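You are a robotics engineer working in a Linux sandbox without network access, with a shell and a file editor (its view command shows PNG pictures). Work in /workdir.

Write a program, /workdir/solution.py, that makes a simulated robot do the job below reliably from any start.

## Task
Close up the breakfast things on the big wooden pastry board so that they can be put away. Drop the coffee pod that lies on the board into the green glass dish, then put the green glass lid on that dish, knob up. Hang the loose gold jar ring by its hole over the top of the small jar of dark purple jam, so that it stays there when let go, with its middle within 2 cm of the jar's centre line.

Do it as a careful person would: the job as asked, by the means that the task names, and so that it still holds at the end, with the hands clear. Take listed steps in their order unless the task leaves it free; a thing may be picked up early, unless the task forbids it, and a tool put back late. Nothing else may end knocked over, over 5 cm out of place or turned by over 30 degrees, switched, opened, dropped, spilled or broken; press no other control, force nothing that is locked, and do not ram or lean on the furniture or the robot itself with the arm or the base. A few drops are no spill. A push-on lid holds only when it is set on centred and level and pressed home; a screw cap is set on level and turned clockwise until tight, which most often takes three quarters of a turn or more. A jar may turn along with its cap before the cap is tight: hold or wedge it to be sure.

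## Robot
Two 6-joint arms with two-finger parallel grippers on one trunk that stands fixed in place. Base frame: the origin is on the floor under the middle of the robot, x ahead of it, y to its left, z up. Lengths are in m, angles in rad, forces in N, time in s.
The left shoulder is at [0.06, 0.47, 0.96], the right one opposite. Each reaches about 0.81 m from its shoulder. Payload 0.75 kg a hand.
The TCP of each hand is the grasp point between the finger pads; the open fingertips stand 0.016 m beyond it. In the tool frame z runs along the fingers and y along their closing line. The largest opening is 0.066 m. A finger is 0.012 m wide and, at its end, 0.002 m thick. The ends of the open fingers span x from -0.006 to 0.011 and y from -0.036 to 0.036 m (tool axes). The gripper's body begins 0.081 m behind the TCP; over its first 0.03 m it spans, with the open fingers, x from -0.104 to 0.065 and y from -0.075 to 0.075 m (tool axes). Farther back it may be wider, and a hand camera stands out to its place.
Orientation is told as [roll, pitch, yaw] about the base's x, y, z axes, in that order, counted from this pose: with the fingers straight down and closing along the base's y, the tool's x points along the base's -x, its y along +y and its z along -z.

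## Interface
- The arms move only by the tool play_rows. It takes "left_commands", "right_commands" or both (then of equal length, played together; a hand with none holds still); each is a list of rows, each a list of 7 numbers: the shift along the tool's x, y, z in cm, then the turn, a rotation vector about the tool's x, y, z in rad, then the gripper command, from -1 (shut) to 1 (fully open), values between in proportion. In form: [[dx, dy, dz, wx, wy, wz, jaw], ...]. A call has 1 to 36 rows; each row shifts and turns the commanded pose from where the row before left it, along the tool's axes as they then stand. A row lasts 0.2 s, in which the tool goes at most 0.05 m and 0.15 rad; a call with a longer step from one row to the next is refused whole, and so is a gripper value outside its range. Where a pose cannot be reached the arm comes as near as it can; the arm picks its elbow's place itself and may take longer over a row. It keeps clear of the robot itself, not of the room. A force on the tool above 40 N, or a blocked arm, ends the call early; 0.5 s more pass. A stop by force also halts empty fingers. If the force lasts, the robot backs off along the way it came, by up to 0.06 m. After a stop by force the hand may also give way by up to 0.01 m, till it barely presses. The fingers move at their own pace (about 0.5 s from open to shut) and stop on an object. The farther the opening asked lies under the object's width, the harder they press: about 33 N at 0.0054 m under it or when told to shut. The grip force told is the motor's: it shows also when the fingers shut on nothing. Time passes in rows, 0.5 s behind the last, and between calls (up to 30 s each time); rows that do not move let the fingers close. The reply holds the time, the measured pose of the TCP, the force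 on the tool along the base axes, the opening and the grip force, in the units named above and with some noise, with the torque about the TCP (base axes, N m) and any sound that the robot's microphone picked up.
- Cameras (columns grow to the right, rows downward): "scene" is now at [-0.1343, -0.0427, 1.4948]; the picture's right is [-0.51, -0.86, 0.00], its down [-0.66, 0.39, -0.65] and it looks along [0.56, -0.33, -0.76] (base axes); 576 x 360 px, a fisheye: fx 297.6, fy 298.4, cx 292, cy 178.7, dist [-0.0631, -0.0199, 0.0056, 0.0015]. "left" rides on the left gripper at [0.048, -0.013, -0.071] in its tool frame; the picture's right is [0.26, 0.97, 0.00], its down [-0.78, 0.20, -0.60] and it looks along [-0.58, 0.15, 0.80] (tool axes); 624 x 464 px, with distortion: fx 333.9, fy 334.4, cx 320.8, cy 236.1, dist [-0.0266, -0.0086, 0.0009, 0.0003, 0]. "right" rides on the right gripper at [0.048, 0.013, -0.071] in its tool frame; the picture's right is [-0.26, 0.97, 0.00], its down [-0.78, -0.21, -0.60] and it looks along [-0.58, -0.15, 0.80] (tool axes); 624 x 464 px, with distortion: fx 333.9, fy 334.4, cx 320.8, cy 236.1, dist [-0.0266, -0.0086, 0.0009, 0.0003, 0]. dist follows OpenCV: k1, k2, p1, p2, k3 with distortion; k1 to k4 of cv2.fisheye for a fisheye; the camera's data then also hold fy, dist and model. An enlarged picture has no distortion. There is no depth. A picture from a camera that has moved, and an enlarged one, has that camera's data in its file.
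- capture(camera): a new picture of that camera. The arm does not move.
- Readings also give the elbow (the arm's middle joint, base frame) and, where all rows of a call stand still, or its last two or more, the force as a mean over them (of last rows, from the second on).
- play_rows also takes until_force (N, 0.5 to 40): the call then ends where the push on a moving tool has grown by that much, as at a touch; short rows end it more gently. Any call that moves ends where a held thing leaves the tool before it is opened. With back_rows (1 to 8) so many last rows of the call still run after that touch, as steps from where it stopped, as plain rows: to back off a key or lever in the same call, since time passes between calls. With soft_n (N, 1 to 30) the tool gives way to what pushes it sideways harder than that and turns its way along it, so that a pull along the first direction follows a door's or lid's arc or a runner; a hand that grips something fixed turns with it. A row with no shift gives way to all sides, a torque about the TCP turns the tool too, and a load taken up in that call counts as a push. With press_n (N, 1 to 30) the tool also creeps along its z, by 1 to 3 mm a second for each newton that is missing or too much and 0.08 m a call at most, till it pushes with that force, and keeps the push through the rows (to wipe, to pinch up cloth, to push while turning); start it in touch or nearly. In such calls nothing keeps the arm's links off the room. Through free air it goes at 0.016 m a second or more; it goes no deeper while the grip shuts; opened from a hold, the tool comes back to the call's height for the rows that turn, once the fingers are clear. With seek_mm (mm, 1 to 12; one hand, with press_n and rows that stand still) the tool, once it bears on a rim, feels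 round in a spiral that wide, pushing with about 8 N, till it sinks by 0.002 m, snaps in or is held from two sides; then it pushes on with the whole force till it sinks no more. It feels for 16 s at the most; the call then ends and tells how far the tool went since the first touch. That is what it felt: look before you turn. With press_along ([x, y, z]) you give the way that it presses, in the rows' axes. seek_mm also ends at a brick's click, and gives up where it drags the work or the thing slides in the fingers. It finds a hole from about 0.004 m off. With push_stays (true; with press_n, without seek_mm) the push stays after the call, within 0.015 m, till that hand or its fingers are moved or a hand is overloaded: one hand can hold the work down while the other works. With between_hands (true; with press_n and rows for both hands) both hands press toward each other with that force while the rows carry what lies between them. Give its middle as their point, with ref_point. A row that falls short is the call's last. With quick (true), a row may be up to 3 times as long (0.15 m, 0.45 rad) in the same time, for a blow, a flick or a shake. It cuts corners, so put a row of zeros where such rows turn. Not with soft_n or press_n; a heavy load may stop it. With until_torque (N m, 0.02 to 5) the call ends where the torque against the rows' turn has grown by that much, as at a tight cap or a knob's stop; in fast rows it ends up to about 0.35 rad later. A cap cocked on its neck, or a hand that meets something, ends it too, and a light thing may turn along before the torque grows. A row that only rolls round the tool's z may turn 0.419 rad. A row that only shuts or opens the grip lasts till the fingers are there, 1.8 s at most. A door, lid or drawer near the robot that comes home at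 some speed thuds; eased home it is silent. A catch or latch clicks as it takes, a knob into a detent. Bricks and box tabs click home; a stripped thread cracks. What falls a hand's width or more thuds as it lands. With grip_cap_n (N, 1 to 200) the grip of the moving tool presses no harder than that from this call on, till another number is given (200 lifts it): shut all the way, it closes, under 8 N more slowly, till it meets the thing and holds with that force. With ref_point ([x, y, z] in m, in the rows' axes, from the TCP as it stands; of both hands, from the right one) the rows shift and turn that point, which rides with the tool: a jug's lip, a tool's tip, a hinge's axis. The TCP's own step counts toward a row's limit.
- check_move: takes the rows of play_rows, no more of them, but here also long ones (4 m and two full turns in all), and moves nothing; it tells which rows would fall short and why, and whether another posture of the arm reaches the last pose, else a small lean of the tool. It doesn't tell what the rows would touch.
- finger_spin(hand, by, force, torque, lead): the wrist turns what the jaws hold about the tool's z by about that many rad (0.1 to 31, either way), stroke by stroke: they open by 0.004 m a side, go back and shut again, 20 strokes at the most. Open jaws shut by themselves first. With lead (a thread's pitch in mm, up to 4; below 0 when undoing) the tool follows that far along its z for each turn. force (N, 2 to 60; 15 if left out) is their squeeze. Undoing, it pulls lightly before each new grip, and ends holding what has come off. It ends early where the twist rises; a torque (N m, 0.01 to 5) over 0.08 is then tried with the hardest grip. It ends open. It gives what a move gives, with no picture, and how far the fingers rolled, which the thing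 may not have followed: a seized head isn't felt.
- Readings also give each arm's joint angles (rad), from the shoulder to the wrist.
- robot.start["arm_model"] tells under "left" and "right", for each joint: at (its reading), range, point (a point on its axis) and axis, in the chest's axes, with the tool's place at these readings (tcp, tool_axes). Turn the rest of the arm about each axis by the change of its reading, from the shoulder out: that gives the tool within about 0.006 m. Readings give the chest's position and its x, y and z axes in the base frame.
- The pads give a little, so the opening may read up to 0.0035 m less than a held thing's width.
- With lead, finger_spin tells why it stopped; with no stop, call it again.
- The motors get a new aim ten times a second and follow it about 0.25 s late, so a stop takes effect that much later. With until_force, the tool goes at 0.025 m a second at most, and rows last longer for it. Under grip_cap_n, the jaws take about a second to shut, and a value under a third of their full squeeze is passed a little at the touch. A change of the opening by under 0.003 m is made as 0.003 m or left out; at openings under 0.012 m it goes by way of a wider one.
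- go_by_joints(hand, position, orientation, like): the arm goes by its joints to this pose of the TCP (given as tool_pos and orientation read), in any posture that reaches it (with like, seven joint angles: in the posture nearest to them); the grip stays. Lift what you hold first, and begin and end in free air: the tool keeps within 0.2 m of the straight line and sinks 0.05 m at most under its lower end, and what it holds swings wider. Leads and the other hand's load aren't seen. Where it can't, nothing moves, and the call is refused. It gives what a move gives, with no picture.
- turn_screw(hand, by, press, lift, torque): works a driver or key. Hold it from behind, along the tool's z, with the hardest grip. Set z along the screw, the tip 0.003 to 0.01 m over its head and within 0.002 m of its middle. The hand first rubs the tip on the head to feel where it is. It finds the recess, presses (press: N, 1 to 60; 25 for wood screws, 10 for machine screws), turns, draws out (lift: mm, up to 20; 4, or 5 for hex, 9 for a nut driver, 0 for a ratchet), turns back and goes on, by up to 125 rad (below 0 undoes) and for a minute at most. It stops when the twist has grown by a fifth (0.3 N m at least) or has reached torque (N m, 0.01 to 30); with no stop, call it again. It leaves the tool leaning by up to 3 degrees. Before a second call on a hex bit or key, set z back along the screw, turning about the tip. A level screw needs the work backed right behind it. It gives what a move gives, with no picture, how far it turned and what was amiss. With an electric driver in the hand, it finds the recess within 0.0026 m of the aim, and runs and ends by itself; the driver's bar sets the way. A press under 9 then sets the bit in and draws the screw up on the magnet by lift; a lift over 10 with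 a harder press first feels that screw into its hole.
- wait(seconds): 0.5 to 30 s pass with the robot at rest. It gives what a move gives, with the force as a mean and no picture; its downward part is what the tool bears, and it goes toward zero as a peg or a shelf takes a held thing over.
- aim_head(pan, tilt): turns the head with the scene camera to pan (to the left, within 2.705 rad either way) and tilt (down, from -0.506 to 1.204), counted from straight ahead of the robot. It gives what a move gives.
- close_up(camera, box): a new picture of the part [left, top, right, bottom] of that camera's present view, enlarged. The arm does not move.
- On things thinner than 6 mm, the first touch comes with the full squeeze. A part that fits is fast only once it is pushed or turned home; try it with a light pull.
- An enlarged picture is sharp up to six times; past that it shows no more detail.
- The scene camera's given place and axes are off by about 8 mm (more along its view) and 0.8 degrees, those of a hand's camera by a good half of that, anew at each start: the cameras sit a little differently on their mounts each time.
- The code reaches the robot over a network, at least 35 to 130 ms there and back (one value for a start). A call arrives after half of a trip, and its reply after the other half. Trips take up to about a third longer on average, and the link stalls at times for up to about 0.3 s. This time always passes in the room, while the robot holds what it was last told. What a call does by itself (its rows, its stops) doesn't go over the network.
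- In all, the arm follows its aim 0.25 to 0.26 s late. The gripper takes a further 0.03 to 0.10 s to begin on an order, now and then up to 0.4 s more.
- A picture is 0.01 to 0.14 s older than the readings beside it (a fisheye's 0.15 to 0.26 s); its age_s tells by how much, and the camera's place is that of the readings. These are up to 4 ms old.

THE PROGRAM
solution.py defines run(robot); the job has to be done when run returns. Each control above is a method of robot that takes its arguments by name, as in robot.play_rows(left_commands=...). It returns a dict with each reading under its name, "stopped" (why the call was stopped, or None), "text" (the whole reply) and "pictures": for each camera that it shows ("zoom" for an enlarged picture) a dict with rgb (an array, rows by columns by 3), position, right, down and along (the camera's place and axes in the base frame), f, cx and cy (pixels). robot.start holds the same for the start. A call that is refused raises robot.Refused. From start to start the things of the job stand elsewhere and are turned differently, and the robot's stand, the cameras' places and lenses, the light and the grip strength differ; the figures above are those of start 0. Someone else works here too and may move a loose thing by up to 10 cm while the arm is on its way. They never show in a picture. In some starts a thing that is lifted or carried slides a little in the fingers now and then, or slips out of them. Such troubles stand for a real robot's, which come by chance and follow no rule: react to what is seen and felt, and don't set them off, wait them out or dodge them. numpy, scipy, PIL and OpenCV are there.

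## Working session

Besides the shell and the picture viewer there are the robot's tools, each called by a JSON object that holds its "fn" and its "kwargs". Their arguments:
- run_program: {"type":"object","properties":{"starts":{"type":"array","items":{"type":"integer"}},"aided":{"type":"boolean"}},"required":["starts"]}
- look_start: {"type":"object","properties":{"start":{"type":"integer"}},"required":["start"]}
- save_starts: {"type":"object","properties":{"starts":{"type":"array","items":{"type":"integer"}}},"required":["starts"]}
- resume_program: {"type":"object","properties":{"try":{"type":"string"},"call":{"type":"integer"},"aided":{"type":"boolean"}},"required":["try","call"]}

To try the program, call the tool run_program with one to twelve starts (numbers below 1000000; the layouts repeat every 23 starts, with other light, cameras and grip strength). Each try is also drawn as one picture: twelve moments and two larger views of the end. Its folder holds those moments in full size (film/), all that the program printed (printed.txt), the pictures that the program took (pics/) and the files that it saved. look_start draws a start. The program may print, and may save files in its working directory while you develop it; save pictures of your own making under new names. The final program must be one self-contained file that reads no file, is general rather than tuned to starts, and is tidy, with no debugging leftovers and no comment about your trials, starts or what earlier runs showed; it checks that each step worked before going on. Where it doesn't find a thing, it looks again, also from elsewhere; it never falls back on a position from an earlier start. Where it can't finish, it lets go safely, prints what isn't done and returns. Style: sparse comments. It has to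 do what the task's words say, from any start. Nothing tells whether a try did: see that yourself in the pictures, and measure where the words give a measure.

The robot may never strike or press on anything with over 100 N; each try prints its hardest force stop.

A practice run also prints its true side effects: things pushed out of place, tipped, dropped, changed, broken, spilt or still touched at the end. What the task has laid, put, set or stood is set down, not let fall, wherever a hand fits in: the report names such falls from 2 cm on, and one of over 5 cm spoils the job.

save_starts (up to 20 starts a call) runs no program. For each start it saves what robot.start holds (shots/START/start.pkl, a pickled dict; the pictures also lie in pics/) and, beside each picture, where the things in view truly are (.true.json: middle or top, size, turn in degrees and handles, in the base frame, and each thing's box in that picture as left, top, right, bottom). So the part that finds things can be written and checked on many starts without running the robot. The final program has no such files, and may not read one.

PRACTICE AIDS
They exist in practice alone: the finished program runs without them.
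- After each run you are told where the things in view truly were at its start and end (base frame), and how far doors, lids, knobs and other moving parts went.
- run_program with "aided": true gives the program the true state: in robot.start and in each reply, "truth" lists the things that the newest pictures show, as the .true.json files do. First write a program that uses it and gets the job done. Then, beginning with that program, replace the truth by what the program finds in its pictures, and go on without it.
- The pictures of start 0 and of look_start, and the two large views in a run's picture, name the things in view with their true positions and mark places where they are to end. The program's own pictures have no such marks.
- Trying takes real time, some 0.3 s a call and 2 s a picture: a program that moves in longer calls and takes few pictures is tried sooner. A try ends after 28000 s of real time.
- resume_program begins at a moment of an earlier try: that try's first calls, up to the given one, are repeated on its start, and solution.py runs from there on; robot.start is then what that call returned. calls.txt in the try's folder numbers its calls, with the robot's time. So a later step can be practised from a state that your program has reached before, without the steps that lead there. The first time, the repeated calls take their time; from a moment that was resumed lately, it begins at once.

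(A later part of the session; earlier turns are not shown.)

```bash
cd /workdir; ls; cat mk.sh; wc -l src/*; cat src/10_head.py src/20_vision.py
```

```text
dev
mk.sh
pics
runs
shots
solution.py
src
start0
tab.py
#!/bin/sh
cd /workdir; if [ -n "$1" ]; then cat src/*.py dev/dbg.py dev/$1.py > solution.py; else cat src/*.py > solution.py; fi; python3 -c "import ast;ast.parse(open('solution.py').read())"
   32 src/10_head.py
  219 src/20_vision.py
  137 src/30_arm.py
   99 src/40_hand.py
  111 src/50_board.py
  114 src/55_plan.py
  154 src/60_job.py
  866 total
from collections import namedtuple

import cv2
import numpy as np
from scipy.spatial.transform import Rotation

UP = np.array([0.0, 0.0, 1.0])


def unit(v):
    return v / np.linalg.norm(v, axis=-1, keepdims=True)


def turn(vector):
    return Rotation.from_rotvec(vector).as_matrix()


def rotvec(matrix):
    return Rotation.from_matrix(matrix).as_rotvec()


def across(axis):
    """Two unit vectors square to an axis."""
    first = unit(np.cross(axis, np.eye(3)[np.argmin(np.abs(axis))]))
    return np.array([first, np.cross(axis, first)])


def lattice(half_x, half_y, step):
    nx, ny = round(half_x / step), round(half_y / step)
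    return step * np.array([(i, j) for i in range(-nx, nx + 1) for j in range(-ny, ny + 1)], float)


# Contrast of a part against its surround, as weights on (green - red, blue - green, brightness).
GOLD, GREEN, WHITE = np.array([-1.5, -3, 0]), np.array([1.5, -0.3, -1.3]), np.array([3, 3, 0])
RED, DARK, SILVER, STEEL = np.array([[-3, 0.3, 0], [0, 0, -1.5], [0, 3, 0], [1, 2.5, -0.6]])

Part = namedtuple('Part', 'profile contrast samples behind through', defaults=((), ()))

# Profiles are (radius, height above the foot) in mm.
SHAPES = {
    'dish': {
        'bowl': Part([(41.8, 0), (58.6, 13.9), (68.4, 29.7), (74.3, 45.9), (72.3, 65.7)], GREEN, 80)},
    'lid': {
        'dome': Part([(70.5, 0), (67.1, 15.5), (54.4, 31.9), (34.6, 45.3), (12, 52)], GREEN, 64, ['knob', 'stem']),
        'stem': Part([(7, 50), (13.2, 71.7)], STEEL, 0),
        'knob': Part([(13.2, 71.7), (10.8, 82.2), (0.2, 98)], STEEL, 48)},
    'pod': {
        'flange': Part([(25.2, 43.5)], WHITE, 0),
        'label': Part([(18.4, 44.3)], -RED, 24),
        'print': Part([(24.1, 43.7)], RED, 24),
        'body': Part([(18.2, 0), (21.8, 40)], WHITE, 48, behind=['flange'])},
    'ring': {
        'wall': Part([(35.6, 0), (35.6, 14), (29, 16)], GOLD, 56),
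        'top': Part([(28.9, 16)], -GOLD, 40, through=['bottom']),
        'bottom': Part([(33.8, 1.6)], -GOLD, 40, through=['top'])},
    'jar': {
        'band': Part([(30.5, 76.3), (30.6, 89.3), (29.6, 92)], GOLD, 56),
        'disc': Part([(24.8, 90.9)], SILVER, 32),
        'jam': Part([(29, 1.4), (31.1, 52.3)], DARK, 32, behind=['band'])},
    'ramekin': {
        'wall': Part([(36.6, 0), (42.5, 45.2)], RED, 48),
        'inside': Part([(40.1, 44.6)], -RED, 40)},
}
RADIUS = {'pod': 0.025, 'ring': 0.036, 'jar': 0.035, 'dish': 0.074, 'lid': 0.071, 'ramekin': 0.043}
HEIGHT = {'pod': 0.044, 'ring': 0.016, 'jar': 0.092, 'dish': 0.066, 'lid': 0.098, 'ramekin': 0.046}
CIRCLE = np.array([[np.cos(a), np.sin(a)] for a in np.arange(40) * np.pi / 20])

Edges = namedtuple('Edges', 'points normals contrast')
Thing = namedtuple('Thing', 'kind foot axis score', defaults=(UP, 0.0))


def middle(thing):
    return thing.foot + thing.axis * HEIGHT[thing.kind] / 2


def shifted(thing, shift):
    return thing._replace(foot=thing.foot + shift)


def centred(kind, centre, axis):
    return Thing(kind, centre - axis * HEIGHT[kind] / 2, axis)


def solid(thing, name):
    profile = np.array(SHAPES[thing.kind][name].profile) / 1000
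    rim = CIRCLE @ across(thing.axis)
    return (thing.foot + profile[:, :1, None] * rim + profile[:, 1:, None] * thing.axis).reshape(-1, 3)


def solids(thing):
    return [solid(thing, name) for name in SHAPES[thing.kind]]


class Sight:
    """Outlines of convex clouds of points, as seen from an eye that looks at a spot."""

    def __init__(self, eye, spot):
        self.eye, self.along = eye, unit(spot - eye)
        self.plane = across(self.along)

    def flat(self, points):
        return (points - self.eye) @ self.plane.T / np.maximum((points - self.eye) @ self.along, 0.005)[:, None]

    def border(self, cloud):
        order = cv2.convexHull(np.float32(1000 * self.flat(cloud)), returnPoints=False)[:, 0]
        return cloud[np.append(order, order[0])]

    def within(self, points, border):
        corners = self.flat(border)
        edge, offset = np.diff(corners, axis=0), self.flat(points)[:, None] - corners[:-1]
        return np.all(edge[:, 0] * offset[..., 1] >= edge[:, 1] * offset[..., 0], axis=1)

    def edges(self, border, count, contrast):
        arc = np.append(0, np.cumsum(np.linalg.norm(np.diff(self.flat(border), axis=0), axis=1)))
        at = np.linspace(0, arc[-1], 2 * count + 1)[1::2]
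        points = np.stack([np.interp(at, arc, border[:, i]) for i in range(3)], 1)
        normals = unit(np.cross(np.diff(border, axis=0)[np.searchsorted(arc, at) - 1], points - self.eye))
        return np.hstack([points, normals, np.tile(contrast, (count, 1))])


def outline(thing, eye, covers=()):
    """The edges that a thing shows to an eye; covers are convex clouds of points in front of it."""
    sight = Sight(eye, middle(thing))
    borders = {name: sight.border(solid(thing, name)) for name in SHAPES[thing.kind]}
    covers = [sight.border(cover) for cover in covers]
    rows = []
    for name, part in SHAPES[thing.kind].items():
        edges = sight.edges(borders[name], part.samples, part.contrast)
        for other in [borders[n] for n in part.behind] + covers:
            edges = edges[~sight.within(edges[:, :3], other)]
        for other in part.through:
            edges = edges[sight.within(edges[:, :3], borders[other])]
        rows.append(edges)
    return Edges(*np.split(np.vstack(rows), 3, axis=1))


class View:
    def __init__(self, picture):
        self.rgb = picture['rgb']
        self.eye = np.array(picture['position'], float)
        self.axes = Rotation.from_matrix([picture[k] for k in ('right', 'down', 'along')]).as_matrix()
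        self.focal = np.array([picture['f'], picture.get('fy', picture['f'])])
        self.centre = np.array([picture['cx'], picture['cy']])
        self.dist = picture.get('dist')
        self.fisheye = picture.get('model') == 'fisheye'
        self.layers = {}

    def project(self, points):
        local = (points - self.eye) @ self.axes.T
        xy = local[..., :2] / np.maximum(local[..., 2:], 1e-3)
        r2 = xy[..., :1] ** 2 + xy[..., 1:] ** 2 + 1e-12
        if self.fisheye:
            angle = np.arctan(np.sqrt(r2))
            xy = xy * angle * np.polyval([*self.dist[::-1], 1], angle ** 2) / np.sqrt(r2)
        elif self.dist is not None:
            k1, k2, p1, p2, k3 = self.dist
            skew = np.array([p2, p1])
            xy = xy * (np.polyval([k3, k2, k1, 1], np.minimum(r2, 3)) + 2 * (xy @ skew)[..., None]) + r2 * skew
        return xy * self.focal + self.centre

    def shows(self, points, margin=3):
        pixels = self.project(points)
        return np.all((pixels > margin) & (pixels < np.array(self.rgb.shape[1::-1]) - margin), axis=-1)

    def sample(self, points, blur):
        """Colour at a grid of 3D points, smoothed by about blur metres; NaN outside the picture."""
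        distance = np.linalg.norm(points[len(points) // 2].mean(0) - self.eye)
        level = int(np.clip(np.round(2 * np.log2(blur * self.focal[0] / distance)), 0, 7))
        if level not in self.layers:
            r, g, b = cv2.split(np.log(cv2.GaussianBlur(np.float32(self.rgb), (0, 0), 0.7) + 10))
            self.layers[level] = cv2.GaussianBlur(cv2.merge([g - r, b - g, g]), (0, 0), 0.7 * 2 ** (level / 2))
        pixels = np.float32(self.project(points))
        return cv2.remap(self.layers[level], pixels, None, cv2.INTER_LINEAR, borderValue=(np.nan,) * 3)

    def contrasts(self, edges, shifts, gap):
        """For each shift of the edges, the colour inside each of them less that outside."""
        inner, outer = (self.sample(edges.points + side * gap * edges.normals + shifts[:, None], 0.7 * gap)
                        for side in (-1, 1))
        return np.nan_to_num(inner - outer)

    def agreement(self, edges, shifts, gap):
        if len(edges.points) < 25:
            return np.zeros(len(shifts))
        return np.tanh(np.einsum('sec,ec->se', self.contrasts(edges, shifts, gap), edges.contrast)).mean(1)

    def offsets(self, edges, reach):
        """How far out along its normal each edge lies in the picture, and how clear it is."""
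        steps = np.linspace(-1.25, 1.25, 31) * reach
        colours = self.sample(edges.points[:, None] + steps[:, None] * edges.normals[:, None], reach / 8)
        line = np.einsum('esc,ec->es', colours, edges.contrast)
        drop = np.maximum(np.nan_to_num(line[:, :-6] - line[:, 6:]), 0)
        steps = steps[3:-3]
        best = np.argmax(drop * np.exp(-(steps / reach) ** 2), axis=1)
        peak = drop ** 3 * (np.abs(np.arange(len(steps)) - best[:, None]) <= 4) + 1e-9
        return peak @ steps / peak.sum(1), np.tanh(2 * drop[np.arange(len(best)), best])

    def adjust(self, edges, pivot, reach, give, so_far):
        """The small shift and turn that lay the edges on those in the picture, and the share that then fit."""
        offset, clear = self.offsets(edges, reach)
        jacobian = np.hstack([edges.normals, np.cross(edges.points - pivot, edges.normals)])
        prior = np.diag((0.001 / np.array([*give, give[3], give[3]])) ** 2)
        step = np.zeros(6)
        for scale in (1.0, 0.5, 0.3, 0.3):
            weighted = jacobian.T * clear / (1 + ((offset - jacobian @ step) / (scale * reach)) ** 2) ** 2
            step = np.linalg.solve(weighted @ jacobian + prior, weighted @ offset - prior @ so_far)
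        return step, np.mean(clear / (1 + ((offset - jacobian @ step) / (0.6 * reach)) ** 2))

    def refine(self, thing, give, covers=(), reaches=(6, 4, 3, 2, 2)):
        """Fits a thing's outline; give tells how far off (x, y, z, lean) the guess may be."""
        total = np.zeros(6)
        for reach in reaches:
            edges = outline(thing, self.eye, covers)
            shown = self.shows(edges.points)
            if shown.sum() < 25:
                return thing._replace(score=0.0)
            pivot, reach = middle(thing), max(reach, 4 * (thing.kind == 'dish'))
            step, score = self.adjust(Edges(*(e[shown] for e in edges)), pivot, reach / 1000, give, total)
            total += step
            lean = turn(step[3:])
            thing = Thing(thing.kind, pivot + step[:3] + lean @ (thing.foot - pivot), lean @ thing.axis, score)
        return thing

    def best_shifts(self, guesses, shifts, gap, covers, count):
        """The best few distinct ones of all guesses under all shifts."""
        scores = np.array([self.agreement(outline(g, self.eye, covers), shifts, gap) for g in guesses])
        feet = np.array([g.foot for g in guesses])[:, None] + shifts
        rays = unit(feet - self.eye) * np.linalg.norm(feet.mean((0, 1)) - self.eye)
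        best = []
        for _ in range(count):
            i = np.unravel_index(np.argmax(scores), scores.shape)
            best.append(guesses[i[0]]._replace(foot=feet[i], score=scores[i]))
            scores[np.linalg.norm(rays - rays[i], axis=-1) < 0.6 * RADIUS[guesses[0].kind]] = -1
        return best

    def search_level(self, guess, spread, covers=(), count=3):
        """Likely places of a thing at the height of the guess, up to spread (x, y) away from it."""
        cells = [shifted(guess, [x, y, 0]) for x, y in lattice(*spread, 0.08)]
        gap = 0.004 if RADIUS[guess.kind] < 0.06 else 0.006
        shifts = np.pad(lattice(0.04, 0.04, gap), ((0, 0), (0, 1)))
        return self.best_shifts(cells, shifts, gap, covers, count)

    def track(self, guess, spread, give, covers=()):
        """Finds a thing that is within spread of the guess in any direction."""
        sight = unit(middle(guess) - self.eye)
        distance = np.linalg.norm(middle(guess) - self.eye)
        depths = np.unique(lattice(spread, 0, 0.08 * distance)[:, 0])
        guesses = [shifted(guess, d * sight) for d in depths]
        found = self.best_shifts(guesses, lattice(spread, spread, 0.003) @ across(sight), 0.003, covers, 2)
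        return max((self.refine(f, give, covers) for f in found), key=lambda f: f.score)
```

```bash
cd /workdir; cat src/30_arm.py src/40_hand.py
```

```text
JOINTS = [0, 1, 3, 4, 5, 6]
TOOL_DOWN = np.diag([-1.0, 1.0, -1.0])
OPEN = 0.066

Pose = namedtuple('Pose', 'pos rot')


class Setback(Exception):
    """A step did not go as planned and has to be begun again."""


def facing(tilt, heading):
    """Tool axes with the fingers tilted forward from straight down, closing along a level line."""
    return Rotation.from_euler('xyz', [0, -tilt, heading]).as_matrix() @ TOOL_DOWN


def difference(start, end):
    return np.append(end.pos - start.pos, rotvec(end.rot @ start.rot.T))


def between(start, end, stride, swing=0.1):
    """Poses along the straight way from start (left out) to end."""
    gap = difference(start, end)
    count = int(max(np.linalg.norm(gap[:3]) / stride, np.linalg.norm(gap[3:]) / swing)) + 1
    return [Pose(start.pos + t * gap[:3], turn(t * gap[3:]) @ start.rot) for t in np.arange(1, count + 1) / count]


class Arm:
    """One arm. Its joints stick, so each is commanded ahead of its goal by a lead that is learnt while moving."""

    def __init__(self, robot, side):
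        self.robot, self.side = robot, side
        self.model = {k: np.array(v) for k, v in robot.start['arm_model'][side].items()}
        self.chest = np.array(robot.start['chest position'])
        self.shoulder = self.chest + self.model['point'][1]
        self.learnt = np.zeros((2, 6))
        self.lean = np.eye(3)
        self.opening = OPEN
        self.read(robot.start)
        self.aim = self.reading

    @property
    def pose(self):
        """The reading, turned by the lean that the hand's camera has shown it to have."""
        return Pose(self.reading.pos, self.lean @ self.reading.rot)

    def read(self, reply):
        rot = Rotation.from_euler('xyz', reply[self.side + '_orientation']).as_matrix() @ TOOL_DOWN
        self.reading = Pose(np.array(reply[self.side + '_tool_pos']), rot)
        self.joints = np.array(reply[self.side + '_joint angles'])[JOINTS]
        self.width = reply[self.side + '_gripper_width']
        self.squeeze = reply[self.side + '_finger_force']
        if reply['stopped']:
            self.aim = self.reading
            raise Setback(f'the {self.side} arm was stopped: {reply["stopped"]}')

    def forward(self, joints):
        rot, pos, axes, pivots = np.eye(3), self.chest, [], []
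        for j, angle in zip(JOINTS, joints):
            axis, point = self.model['axis'][j], self.model['point'][j]
            axes.append(rot @ axis)
            pivots.append(rot @ point + pos)
            rot = rot @ turn(axis * (angle - self.model['at'][j]))
            pos = pivots[-1] - rot @ point
        pose = Pose(rot @ self.model['tcp'] + pos, rot @ self.model['tool_axes'].T)
        return pose, np.hstack([np.cross(axes, pose.pos - pivots), axes]).T

    def inverse(self, pose, joints):
        for _ in range(30):
            reached, jacobian = self.forward(joints)
            step = np.linalg.solve(jacobian.T @ jacobian + 1e-5 * np.eye(6), jacobian.T @ difference(reached, pose))
            joints = joints + step / max(1, np.abs(step).max() / 0.3)
            if np.abs(step).max() < 1e-4:
                break
        return joints

    def wrist(self, pose):
        return pose.pos - 0.2 * pose.rot[:, 2] - self.shoulder

    def leads(self, pose):
        """Lead of each joint when it turns up (first row) and down."""
        shoulder = -0.04 - 0.122 * (np.hypot(*self.wrist(pose)[:2]) - 0.45)
        return self.learnt + [[0.004, 0, 0.003, 0.003, 0.008, 0.005],
                              [-0.003, min(shoulder, -0.01), -0.022, -0.007, -0.008, -0.005]]

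    def play(self, poses, **options):
        rows, jaw = [], float(np.clip(2 * self.opening / OPEN - 1, -1, 1))
        for goal in poses:
            for pose in between(self.aim, goal, 0.045, 0.14):
                shift, spin = difference(self.aim, pose).reshape(2, 3) @ self.aim.rot
                rows.append([*(100 * shift).tolist(), *spin.tolist(), jaw])
                self.aim = pose
        for first in range(0, len(rows), 36):
            self.read(self.robot.play_rows(**{self.side + '_commands': rows[first:first + 36]}, **options))

    def glide(self, poses, stride=0.02, learn=True):
        """Goes straight from pose to pose."""
        poses = [Pose(pose.pos, self.lean.T @ pose.rot) for pose in poses]
        slip = difference(self.forward(self.joints)[0], self.reading)

        def solve(pose, joints):
            return self.inverse(Pose(pose.pos - slip[:3], turn(-slip[3:]) @ pose.rot), joints)

        joints = anchor = self.joints
        lead = solve(self.aim, joints) - joints
        way, aims = np.zeros(6), []
        for start, end in zip([self.reading] + poses, poses):
            for pose in between(start, end, stride):
                joints = solve(pose, joints)
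                moving = np.abs(joints - anchor) > [0.0006, 0.0006, 0.001, 0.0015, 0.0015, 0.003]
                way, anchor = np.where(moving, np.sign(joints - anchor), way), np.where(moving, joints, anchor)
                lead = np.select([way > 0, way < 0], self.leads(pose), lead)
                aim = self.forward(joints + lead)[0]
                aims.append(Pose(aim.pos + slip[:3], turn(slip[3:]) @ aim.rot))
        self.play(aims + aims[-1:])
        if learn:
            surplus = solve(self.aim, self.joints) - self.joints - self.leads(self.pose)
            self.learnt = np.clip(self.learnt + 0.7 * surplus * [way > 0, way < 0], -0.04, 0.04)

    def settle(self, pose, tolerance=0.0012, stride=0.01):
        for _ in range(5):
            self.glide([pose], stride)
            gap = difference(self.pose, pose)
            if np.linalg.norm(gap[:3]) < tolerance and np.linalg.norm(gap[3:]) < 0.03:
                break

    def swing(self, pose):
        """Goes by the joints through free air; this also makes the commanded pose known again."""
        orientation = Rotation.from_matrix(pose.rot @ TOOL_DOWN).as_euler('xyz')
        self.aim = pose
        self.read(self.robot.go_by_joints(hand=self.side, position=pose.pos.tolist(), orientation=orientation.tolist()))

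    def grip(self, opening, **options):
        self.opening = opening
        self.play([self.aim], **options)


# Cross-sections (z, x from, x to, thickness) of a finger and boxes (x, y, z ranges) of the gripper, in mm.
FINGER = [(16, -2, 8, 1.4), (-14, -7.4, 14.6, 13.3), (-50, -30, 30, 25), (-80, -30, 30, 25)]
BODY = [(-22, 30, -75, 75, -105, -80), (-35, 35, -35, 35, -200, -105), (-125, -30, -22, 22, -140, -90)]
CAMERA = {'left': (40, 66, -28, -2, -100, -69), 'right': (40, 66, 2, 28, -100, -69)}
MOUNTS = np.array([(x, y, z) for x, y in lattice(0.012, 0.012, 0.0012) for z in np.arange(-7, 8) * 0.0018])
BLEND = np.array([[1, 0], [2 / 3, 1 / 3], [1 / 3, 2 / 3], [0, 1]])
FILLING = np.kron(np.kron(BLEND, BLEND), BLEND)


def placed(points, pose):
    return points @ pose.rot.T + pose.pos


def backed(pose, distance):
    return Pose(pose.pos - distance * pose.rot[:, 2], pose.rot)


def raised(pose, height):
    return Pose(pose.pos + height * UP, pose.rot)


def moved(pose, shift):
    return Pose(pose.pos + shift, pose.rot)


def in_tool(thing, pose):
    return thing._replace(foot=(thing.foot - pose.pos) @ pose.rot, axis=thing.axis @ pose.rot)


def finger_blocks(opening):
    return [np.array([(x, side * (500 * opening + y), z) for z, *xs, thick in ends for x in xs for y in (0, thick)]) / 1000
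            for ends in zip(FINGER, FINGER[1:]) for side in (-1, 1)]


class Hand(Arm):
    """An arm with its gripper and camera. bias is its frame's shift from that of the scene camera."""

    def __init__(self, robot, side):
        super().__init__(robot, side)
        self.home = Pose(np.array([0.3, self.shoulder[1], 1.16]), facing(0, 0))
        self.bias, self.doubt = np.zeros(3), np.eye(3) * 0.012 ** 2
        self.mount, self.mount_scores = np.zeros(3), []
        self.held = None

    def blocks(self, opening):
        boxes = [np.array([(x, y, z) for x in b[:2] for y in b[2:4] for z in b[4:]]) / 1000
                 for b in BODY + [CAMERA[self.side]]]
        return finger_blocks(opening) + boxes

    def cloud(self, opening):
        return np.vstack([FILLING @ block for block in self.blocks(opening)])

    def scene_covers(self):
        return [placed(block, self.pose) - self.bias for block in self.blocks(self.width)]

    def finger_covers(self):
        return [placed(block, self.pose) for block in finger_blocks(self.width)[:4]]

    def tie(self, bias, sight, depth_error):
        """Takes in a measure of the bias that is sharp across a line of sight and less so along it."""
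        noise = np.eye(3) * 0.001 ** 2 + np.outer(unit(sight), unit(sight)) * depth_error ** 2
        gain = self.doubt @ np.linalg.inv(self.doubt + noise)
        self.bias = self.bias + gain @ (bias - self.bias)
        self.doubt = self.doubt - gain @ self.doubt + np.eye(3) * 0.001 ** 2

    def load(self, pose=None):
        pose = pose or self.pose
        return self.held._replace(foot=placed(self.held.foot, pose), axis=pose.rot @ self.held.axis)

    def weigh_mounts(self, view):
        """Scores the camera's possible offsets on its mount by how well the fingertips' outline fits."""
        rows = []
        for block in finger_blocks(self.width)[:2]:
            sight = Sight(view.eye, placed(block.mean(0), self.reading))
            rows.append(sight.edges(sight.border(placed(block, self.reading)), 80, np.zeros(3)))
        rows = np.vstack(rows)
        tips = Edges(*np.split(rows[(rows[:, :3] - self.reading.pos) @ self.reading.rot[:, 2] > -0.012], 3, axis=1))
        contrasts = view.contrasts(tips, MOUNTS @ self.reading.rot.T, 0.0008)
        self.mount_scores.append(np.tanh(np.linalg.norm(contrasts * [4, 4, 2.5], axis=-1)).mean(1))
        weights = np.exp(80 * np.mean(self.mount_scores, axis=0) - 0.5 * np.sum((MOUNTS / 0.004) ** 2, axis=1))
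        weights *= np.linalg.norm(MOUNTS - MOUNTS[np.argmax(weights)], axis=1) < 0.004
        self.mount = weights @ MOUNTS / weights.sum()

    def look(self):
        view = View(self.robot.capture(camera=self.side)['pictures'][self.side])
        if self.held is None and self.width > 0.05:
            self.weigh_mounts(view)
        view.eye = self.pose.pos + self.lean @ (view.eye - self.pose.pos) - self.pose.rot @ self.mount
        view.axes = view.axes @ self.lean.T
        return view

    def straighten(self, upright):
        """Corrects the lean by a thing that is known to stand upright, and gives that thing's corrected place."""
        fix = turn(np.cross(upright.axis, UP))
        self.lean = fix @ self.lean
        centre = self.pose.pos + fix @ (middle(upright) - self.pose.pos)
        return upright._replace(foot=centre - UP * HEIGHT[upright.kind] / 2, axis=UP)
```

```bash
cd /workdir; cat src/50_board.py src/55_plan.py
```

```text
WORKSPACE = np.array([0.52, 0.0, 0.93])
HEAD_AIMS = [(0.0, 0.75), (0.3, 0.6), (-0.3, 0.9)]
SURE = {'dish': 0.55, 'lid': 0.38, 'pod': 0.48, 'ring': 0.56, 'jar': 0.52, 'ramekin': 0.38}

# What the gripper keeps clear of: tubes (inner radius, outer radius, top) in mm.
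TUBES = {
    'dish': [(62, 74, 66), (50, 74, 30), (-99, 74, 10)],
    'lid': [(-99, 71, 16), (-99, 66, 32), (-99, 53, 45), (-99, 33, 53), (-99, 14, 98)],
    'pod': [(-99, 25, 46)],
    'jar': [(-99, 35, 72), (-99, 31, 92)],
    'ring': [(29, 36, 16)],
    'ramekin': [(-99, 43, 46)],
}


def apart(a, b):
    return np.linalg.norm((middle(a) - middle(b))[:2])


def convincing(view, thing):
    """Whether a fit is good enough; a jar also has to be dark below its band, which a ring is not."""
    if thing.kind == 'jar':
        edges = outline(thing, view.eye)
        jam = Edges(*(e[edges.points[:, 2] < thing.foot[2] + 0.06] for e in edges))
        if np.tanh(view.contrasts(jam, np.zeros((1, 3)), 0.007) @ DARK).mean() < 0.35:
            return False
    return thing.score > SURE[thing.kind]


class Board:
    """What the scene camera knows of the things, in its own frame."""

    def __init__(self, robot):
        self.robot = robot
        self.things = {}
        self.level = WORKSPACE[2]
        self.wide = None

    def aim(self, pan, tilt):
        self.robot.aim_head(pan=pan, tilt=tilt)
        self.robot.wait(seconds=0.5)
        self.wide = View(self.robot.capture(camera='scene')['pictures']['scene'])

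    def zoom(self, spot, radius):
        size = np.array(self.wide.rgb.shape[1::-1])
        side = int(np.clip(2 * radius * self.wide.focal[0] / np.linalg.norm(spot - self.wide.eye), 96, size.min()))
        corner = np.clip(self.wide.project(spot) - side / 2, 0, size - side).astype(int).tolist()
        reply = self.robot.close_up(camera='scene', box=corner + [c + side for c in corner])
        return View(reply['pictures']['zoom'])

    def candidates(self, view, guess, spread):
        """Likely places of a thing, best first, leaving out those where another thing is known to be."""
        others = [t for t in self.things.values() if t.kind != guess.kind]
        found = [view.refine(c, (0.02, 0.02, 0.01, 0.005)) for c in view.search_level(guess, spread, count=5)]
        free = [f for f in found if all(apart(f, t) > 0.7 * (RADIUS[f.kind] + RADIUS[t.kind]) for t in others)]
        return sorted(free, key=lambda f: -f.score)

    def survey(self):
        """Finds the things on the board, and its height from their sizes in the pictures."""
        views = {}
        overview = self.zoom(WORKSPACE, 0.4)
        for kind in SHAPES:
            if kind in self.things:
                continue
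            for guess in self.candidates(overview, Thing(kind, WORKSPACE), (0.24, 0.4))[:3]:
                views[kind] = self.zoom(middle(guess), 0.1)
                thing = views[kind].track(guess, 0.01, (0.03, 0.03, 0.03, 0.005))
                if convincing(views[kind], thing):
                    self.things[kind] = thing
                    break
        heights = [t.foot[2] for t in self.things.values() if t.kind != 'dish']
        self.level = np.median(heights or [self.level])
        for kind in views.keys() & self.things.keys():
            self.things[kind] = self.grounded(views[kind], self.things[kind])

    def grounded(self, view, thing, height=0.0, covers=()):
        """Fits an upright thing whose foot is at a known height above the board."""
        ray = thing.foot - view.eye
        thing = shifted(thing, ray * (self.level + height - thing.foot[2]) / ray[2])
        return view.refine(thing._replace(axis=UP), (0.02, 0.02, 0.0002, 0.005), covers, (4, 3, 2, 2))

    def confirm(self, guess):
        view = self.zoom(middle(guess), 0.1)
        thing = self.grounded(view, guess)
        if convincing(view, thing):
            self.things[thing.kind] = thing
            return thing
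        return None

    def find(self, kind):
        """Looks for an upright thing where it was, then all over the board."""
        if kind in self.things and self.confirm(self.things[kind]):
            return self.things[kind]
        anywhere = Thing(kind, np.append(WORKSPACE[:2], self.level))
        guesses = self.candidates(self.zoom(WORKSPACE, 0.4), anywhere, (0.24, 0.4))
        return next(filter(None, map(self.confirm, guesses[:3])), None)

    def gaps(self, points, without=()):
        """The least distance of the points from the board and from each thing."""
        gaps = {'board': points[:, 2].min() - self.level}
        for kind, thing in self.things.items():
            if kind not in without:
                inner, outer, top = np.array(TUBES[kind]).T[..., None] / 1000
                radial = np.hypot(*(points[:, :2] - middle(thing)[:2]).T)
                beside = np.maximum(radial - outer, inner - radial)
                above = points[:, 2] - middle(thing)[2] + HEIGHT[kind] / 2 - top
                corner = (beside > 0) & (above > 0)
                gaps[kind] = np.where(corner, np.hypot(beside, above), np.maximum(beside, above)).min()
        return gaps


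REACH = 0.575
TILTS = np.radians(np.arange(25, 71, 5))
SWERVES = np.arange(-8, 9) * 0.12

# The TCP's height above a thing's foot and its shift aside, the openings before and after, and a good hold.
Grip = namedtuple('Grip', 'height aside opening release force widths')
GRIPS = {
    'pod': Grip(0.034, 0.0, OPEN, 0.058, 12, (0.034, 0.056)),
    'lid': Grip(0.074, 0.0, OPEN, 0.05, 200, (0.014, 0.030)),
    'ring': Grip(0.021, 0.032, 0.028, 0.02, 20, (0.0008, 0.010)),
}


def cheapest(options, extra):
    """The option with the least sum of its own cost and the extra cost, which is dear to work out."""
    best, choice = np.inf, None
    for cost, option in sorted(options, key=lambda o: o[0]):
        if cost >= best:
            break
        total = cost + extra(option)
        if total < best:
            best, choice = total, option
    return choice


def crowding(gap, least, ample):
    return np.inf if gap < least else 6 * max(0, (ample - gap) / (ample - least)) ** 2


def stances(hand, spot):
    """Tool axes from which a hand can work at a spot, each with its tilt and a cost for turning aside."""
    straight = np.arctan2(*(spot - hand.shoulder)[1::-1])
    return [(tilt, 1.5 * swerve ** 2, facing(tilt, straight + swerve)) for tilt in TILTS for swerve in SWERVES]


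def strain(hand, pose):
    """Cost of a pose near the end of the arm's reach or with a nearly straight wrist."""
    wrist = hand.wrist(pose)
    distance = np.linalg.norm(wrist)
    if not 0.25 < distance <= REACH:
        return np.inf
    forearm = turn(unit(np.cross(UP, wrist)) * np.arccos(distance / 0.606)) @ wrist / distance
    bend = np.arccos(forearm @ pose.rot[:, 2])
    return max(0, (distance - 0.545) / 0.025) ** 2 + 30 * max(0, 0.45 - bend) ** 2


def within_reach(hand, pose):
    wrist = hand.wrist(pose)
    excess = np.hypot(*wrist[:2]) - np.sqrt(max(REACH ** 2 - wrist[2] ** 2, 0))
    return Pose(pose.pos - max(excess, 0) * unit(wrist * [1, 1, 0]), pose.rot)


def grasp_pose(thing, rot, side):
    grip = GRIPS[thing.kind]
    return Pose(middle(thing) + (grip.height - HEIGHT[thing.kind] / 2) * UP + side * grip.aside * rot[:, 1], rot)


def bringing(held, centre, rot):
    """The pose that puts the middle of a held thing at a spot."""
    return Pose(centre - rot @ middle(held), rot)


def choose_grasp(board, hands, thing, goal, stiffness):
    """The hand, tool axes and side for taking a thing to a goal; stiffness is the cost of tilting it on the way."""
    grip, options = GRIPS[thing.kind], []
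    for hand in hands:
        for side in (1, -1) if grip.aside else (1,):
            onward = dict.fromkeys(TILTS, np.inf)
            for tilt, cost, rot in stances(hand, goal):
                there = grasp_pose(centred(thing.kind, goal, UP), rot, side)
                onward[tilt] = min(onward[tilt], cost + strain(hand, there))
            for tilt, cost, rot in stances(hand, thing.foot):
                cost += strain(hand, raised(grasp_pose(thing, rot, side), 0.015)) + 8 * (tilt - 0.6) ** 2
                cost += min(c + stiffness * (t - tilt) ** 2 for t, c in onward.items())
                options.append((cost + (side * hand.shoulder[1] < 0 < grip.aside), (hand, rot, side)))

    def closeness(option):
        hand, rot, side = option
        pose, cloud = grasp_pose(thing, rot, side), hand.cloud(grip.opening)
        gaps = board.gaps(np.vstack([placed(cloud, backed(pose, d)) for d in (0, 0.02, 0.045, 0.075)]))
        own = min(gaps.pop('board'), gaps.pop(thing.kind))
        return crowding(own, 0.0, 0.004) + crowding(min(gaps.values(), default=1), 0.002, 0.018)

    choice = cheapest(options, closeness)
    if choice is None:
        raise Setback(f'there is no room to take the {thing.kind}')
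    return choice


def choose_delivery(board, hand, held, spots, stiffness, hover, without=()):
    """The spot, out of (cost, spot) pairs, and the tool axes for letting a held thing go."""
    options = []
    for _, cost, rot in stances(hand, spots[0][1]):
        cost += stiffness * np.sum((rot @ held.axis - UP) ** 2)
        options += [(cost + price + strain(hand, raised(bringing(held, spot, rot), hover)), (spot, rot))
                    for price, spot in spots]
    cloud = hand.cloud(GRIPS[held.kind].release)

    def closeness(option):
        pose = bringing(held, *option)
        cost = crowding(min(board.gaps(placed(cloud, pose), without).values()), 0.004, 0.012)
        if cost < np.inf:
            load = centred(held.kind, option[0] + hover * UP, pose.rot @ held.axis)
            covers = [placed(block, raised(pose, hover)) for block in hand.blocks(GRIPS[held.kind].widths[0])]
            shown = len(outline(load, board.wide.eye, covers).points) / len(outline(load, board.wide.eye).points)
            cost += 10 * (1 - shown) ** 2
        return cost

    choice = cheapest(options, closeness)
    if choice is None:
        raise Setback(f'there is no room to let go of the {held.kind}')
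    return choice
```

```bash
cd /workdir; cat src/60_job.py; cat dev/dbg.py dev/t_all.py
```

```text
class Job:
    def __init__(self, robot):
        self.robot = robot
        self.board = Board(robot)
        self.hands = [Hand(robot, 'left'), Hand(robot, 'right')]
        self.origin = None

    def prepare(self):
        for hand in self.hands:
            hand.swing(hand.home)
            hand.grip(OPEN)
            hand.look()
        for pan, tilt in HEAD_AIMS:
            self.board.aim(pan, tilt)
            self.board.survey()
            if len(self.board.things) == len(SHAPES):
                break

    def need(self, kind):
        thing = self.board.find(kind)
        if thing is None:
            raise Setback(f'the {kind} was not found')
        return thing

    def travel(self, hand, goal):
        """Goes up, across and down, as low as is clear of the things."""
        cloud = np.vstack([hand.cloud(hand.width)] + (solids(hand.held) if hand.held else []))
        start = hand.pose
        for height in np.arange(min(start.pos[2], goal.pos[2]), 1.25, 0.01):
            ends = [within_reach(hand, raised(p, max(0, height - p.pos[2]))) for p in (start, goal)]
            if all(min(self.board.gaps(placed(cloud, p) - hand.bias).values()) > 0.015
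                   for p in between(*ends, 0.015)):
                break
        hand.doubt = hand.doubt + np.eye(3) * min(0.03 * np.linalg.norm(goal.pos - start.pos), 0.008) ** 2
        hand.glide(ends, 0.025)
        hand.settle(goal, 0.003)

    def go_home(self, hand):
        self.travel(hand, hand.home)
        hand.swing(hand.home)
        hand.grip(OPEN)

    def sight(self, hand, guess, spread):
        """Finds a thing with the hand's camera and ties the hand's frame to it."""
        view = hand.look()
        thing = view.track(guess, spread, (0.015, 0.015, 0.015, 0.04 if spread > 0.02 else 0.01), hand.finger_covers())
        if thing.score < 0.75 * SURE[guess.kind]:
            raise Setback(f'the {guess.kind} is not where it was')
        if guess.axis[2] > 0.99:
            thing = hand.straighten(thing)
        hand.tie(middle(thing) - middle(self.board.things[thing.kind]), middle(thing) - view.eye, 0.002)
        return thing

    def pick(self, thing, hand, rot, side):
        grip = GRIPS[thing.kind]
        thing = shifted(thing, hand.bias)
        self.travel(hand, backed(grasp_pose(thing, rot, side), 0.075))
        thing = self.sight(hand, thing, 0.03)
        hand.grip(grip.opening)
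        for distance in (0.04, 0.015):
            hand.settle(backed(grasp_pose(thing, rot, side), distance), 0.002)
            thing = self.sight(hand, thing, 0.009)
        hand.settle(grasp_pose(thing, rot, side))
        hand.grip(0.0, grip_cap_n=grip.force)
        if not grip.widths[0] <= hand.width <= grip.widths[1]:
            raise Setback(f'the fingers missed the {thing.kind}')
        hand.held, self.origin = in_tool(thing, hand.pose), hand.pose
        taken = self.board.things.pop(thing.kind)
        nearest = min(self.board.things.values(), key=lambda t: apart(t, taken) - RADIUS[t.kind])
        away = unit((taken.foot - nearest.foot) * [1, 1, 0])
        hand.glide([moved(hand.pose, 0.02 * UP + 0.005 * away)], 0.005)
        self.check_hold(hand)

    def check_hold(self, hand):
        """Makes sure that the load is still in the fingers, and notes how it sits there."""
        load = hand.load()
        low, high = GRIPS[load.kind].widths
        if not low <= hand.width <= high:
            raise Setback(f'the {load.kind} slipped out of the fingers')
        seen = hand.look().track(load, 0.009, (0.005, 0.005, 0.005, 0.1), hand.finger_covers())
        if seen.score > 0.75 * SURE[load.kind]:
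            hand.held = in_tool(seen, hand.pose)

    def spot_load(self, hand):
        """Ties the hand's frame to the scene camera's by the load."""
        guess = shifted(hand.load(), -hand.bias)
        view = self.board.zoom(middle(guess), 0.1)
        seen = view.track(guess, 0.015, (0.01, 0.01, 0.01, 0.05), hand.scene_covers())
        if seen.score > 0.75 * SURE[guess.kind]:
            hand.tie(middle(hand.load()) - middle(seen), middle(seen) - view.eye, 0.006)

    def bring(self, hand, spot, rot, hover):
        """Carries the load to just above a spot, and gives the pose that puts it on the spot."""
        self.travel(hand, bringing(hand.held, spot + hand.bias + hover * UP, rot))
        self.check_hold(hand)
        self.spot_load(hand)
        return bringing(hand.held, spot + hand.bias, rot)

    def set_down(self, hand, pose, press):
        hand.settle(raised(pose, 0.007))
        hand.glide([raised(pose, -press)], 0.003, learn=False)

    def let_go(self, hand):
        hand.grip(GRIPS[hand.held.kind].release, grip_cap_n=200)
        hand.held = None

    def pod_into_dish(self):
        dish, pod = self.need('dish'), self.need('pod')
        lowest = dish.foot + (0.012 + HEIGHT['pod'] / 2) * UP
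        hand, rot, side = choose_grasp(self.board, self.hands, pod, lowest + 0.045 * UP, 20)
        self.pick(pod, hand, rot, side)
        back = unit((hand.shoulder - dish.foot) * [1, 1, 0])
        spots = [(250 * drop + 30 * near, lowest + drop * UP + near * back)
                 for drop in np.arange(9) * 0.004 for near in (0, 0.012, 0.024)]
        spot, rot = choose_delivery(self.board, hand, hand.held, spots, 20, 0.03)
        pose = self.bring(hand, spot, rot, 0.04)
        hand.settle(pose, 0.003)
        self.let_go(hand)
        hand.glide([within_reach(hand, raised(hand.pose, 0.04))], 0.01)
        self.go_home(hand)

    def lid_onto_dish(self):
        dish, lid = self.need('dish'), self.need('lid')
        spot = dish.foot + (HEIGHT['dish'] + HEIGHT['lid'] / 2) * UP
        hand, rot, side = choose_grasp(self.board, self.hands, lid, spot + 0.025 * UP, 300)
        self.pick(lid, hand, rot, side)
        spot, rot = choose_delivery(self.board, hand, hand.held, [(0, spot)], 300, 0.02)
        pose = self.bring(hand, spot, rot, 0.02)
        self.set_down(hand, pose, 0.007)
        self.let_go(hand)
        self.board.things['lid'] = centred('lid', spot, UP)
        hand.glide([backed(hand.pose, 0.05)], 0.01)
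        self.go_home(hand)

    def ring_onto_jar(self):
        jar, ring = self.need('jar'), self.need('ring')
        spot = jar.foot + (HEIGHT['jar'] + HEIGHT['ring'] / 2) * UP
        hand, rot, side = choose_grasp(self.board, self.hands, ring, spot + 0.035 * UP, 100)
        held = in_tool(ring, grasp_pose(ring, rot, side))
        _, onto = choose_delivery(self.board, hand, held, [(0, spot)], 100, 0.035, ['jar'])
        self.travel(hand, backed(bringing(held, spot + hand.bias + 0.015 * UP, onto), 0.04))
        self.sight(hand, shifted(jar, hand.bias), 0.03)
        taught = hand.bias, hand.lean
        self.pick(ring, hand, rot, side)
        hand.bias, hand.lean = taught
        self.travel(hand, bringing(hand.held, spot + hand.bias + 0.035 * UP, onto))
        hand.doubt = np.eye(3) * 0.002 ** 2
        pose = self.bring(hand, spot, onto, 0.035)
        self.set_down(hand, pose, 0.001)
        self.let_go(hand)
        hand.glide([within_reach(hand, raised(hand.pose, 0.035))], 0.005)
        self.go_home(hand)


np.set_printoptions(precision=1,suppress=True,linewidth=200)
NAMES={'pod':'coffee pod','ring':'jar ring','jar':'preserve jar','dish':'candy dish','lid':'candy dish lid'}
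TR={}; REC=[]
class Spy:
    def __init__(s,r): s._r=r; s.start=r.start; s.Refused=r.Refused
    def __getattr__(s,n):
        f=getattr(s._r,n)
        def g(**kw):
            r=f(**kw)
            for t in r.get('truth') or []: TR[t['name']]=t
            if r.get('stopped'): print('  !!',n,r['text'][:300])
            return r
        return g
def tr(k):
    t=TR.get(NAMES.get(k)); return None if t is None else np.array(t['centre'])
def desc(t): return f"{t.kind} mid={middle(t)*1000} ax={t.axis[:2]*57.3} sc={t.score:.2f}"+('' if tr(t.kind) is None else f" err={(middle(t)-tr(t.kind))*1000} ttilt={TR[NAMES[t.kind]]['tilt']}")
def ang(R): return np.array([np.arccos(-R[2,2]),np.arctan2(R[1,2],R[0,2])])*57.3
_track=View.track
def track(self,guess,spread,give,covers=()):
    t=_track(self,guess,spread,give,covers)
    REC.append(dict(rgb=self.rgb,pic={k:v for k,v in self.__dict__.items() if k not in('layers','rgb')},guess=tuple(guess),found=tuple(t),covers=list(covers),spread=spread,give=give,truth=TR.get(NAMES.get(t.kind))))
    if VERB: print('   ',len(REC)-1,'hand ' if self.dist is not None else 'scene',desc(t),'d',(middle(t)-middle(guess))*1000)
    return t
View.track=track; VERB=True
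def dump():
    import pickle; pickle.dump(REC,open('rec.pkl','wb'))
import sys
def run(robot):
    global VERB
    out=sys.stdout; sys.stdout=open('log.txt','w')
    robot=Spy(robot); job=Job(robot); B=job.board; VERB=False; S=[]
    lg=Job.let_go; pk=Job.pick
    def let_go(self,hand):
        k=hand.held.kind; to={'pod':'dish','lid':'dish','ring':'jar'}[k]
        B.zoom(middle(hand.load())-hand.bias,0.1); a=(tr(k)-tr(to))*1000; ta=TR[NAMES[k]]['tilt']; R=ang(hand.pose.rot); lg(self,hand); S.append([k,to,R,a,ta])
    def pick(self,thing,hand,rot,side):
        print('PICK',thing.kind,hand.side,ang(rot),side); pk(self,thing,hand,rot,side); print('  w',hand.width,'held',middle(hand.held)*1000,'bias',hand.bias*1000,'lean',rotvec(hand.lean)*57.3)
    Job.let_go=let_go; Job.pick=pick
    try:
        job.prepare(); VERB=True
        for t in B.things.values(): print(desc(t))
        for step in (job.pod_into_dish,job.lid_onto_dish,job.ring_onto_jar):
            for n in range(3):
                try:
                    step(); B.zoom(B.things['dish'].foot+[0.03,0.05,0.07],0.12); k,to,R,a,ta=S[-1]
                    for f in (out,sys.stdout): print(k,R.round(),a.round(),ta,'->',((tr(k)-tr(to))*1000).round(),TR[NAMES[k]]['tilt'],file=f)
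                    break
                except Setback as e:
                    for f in (out,sys.stdout): print('SETBACK',str(e)[:150],file=f)
                    for h in job.hands:
                        if h.held: return
                        h.glide([backed(h.pose,0.03)]); job.go_home(h)
    finally: dump(); sys.stdout.close(); sys.stdout=out
```

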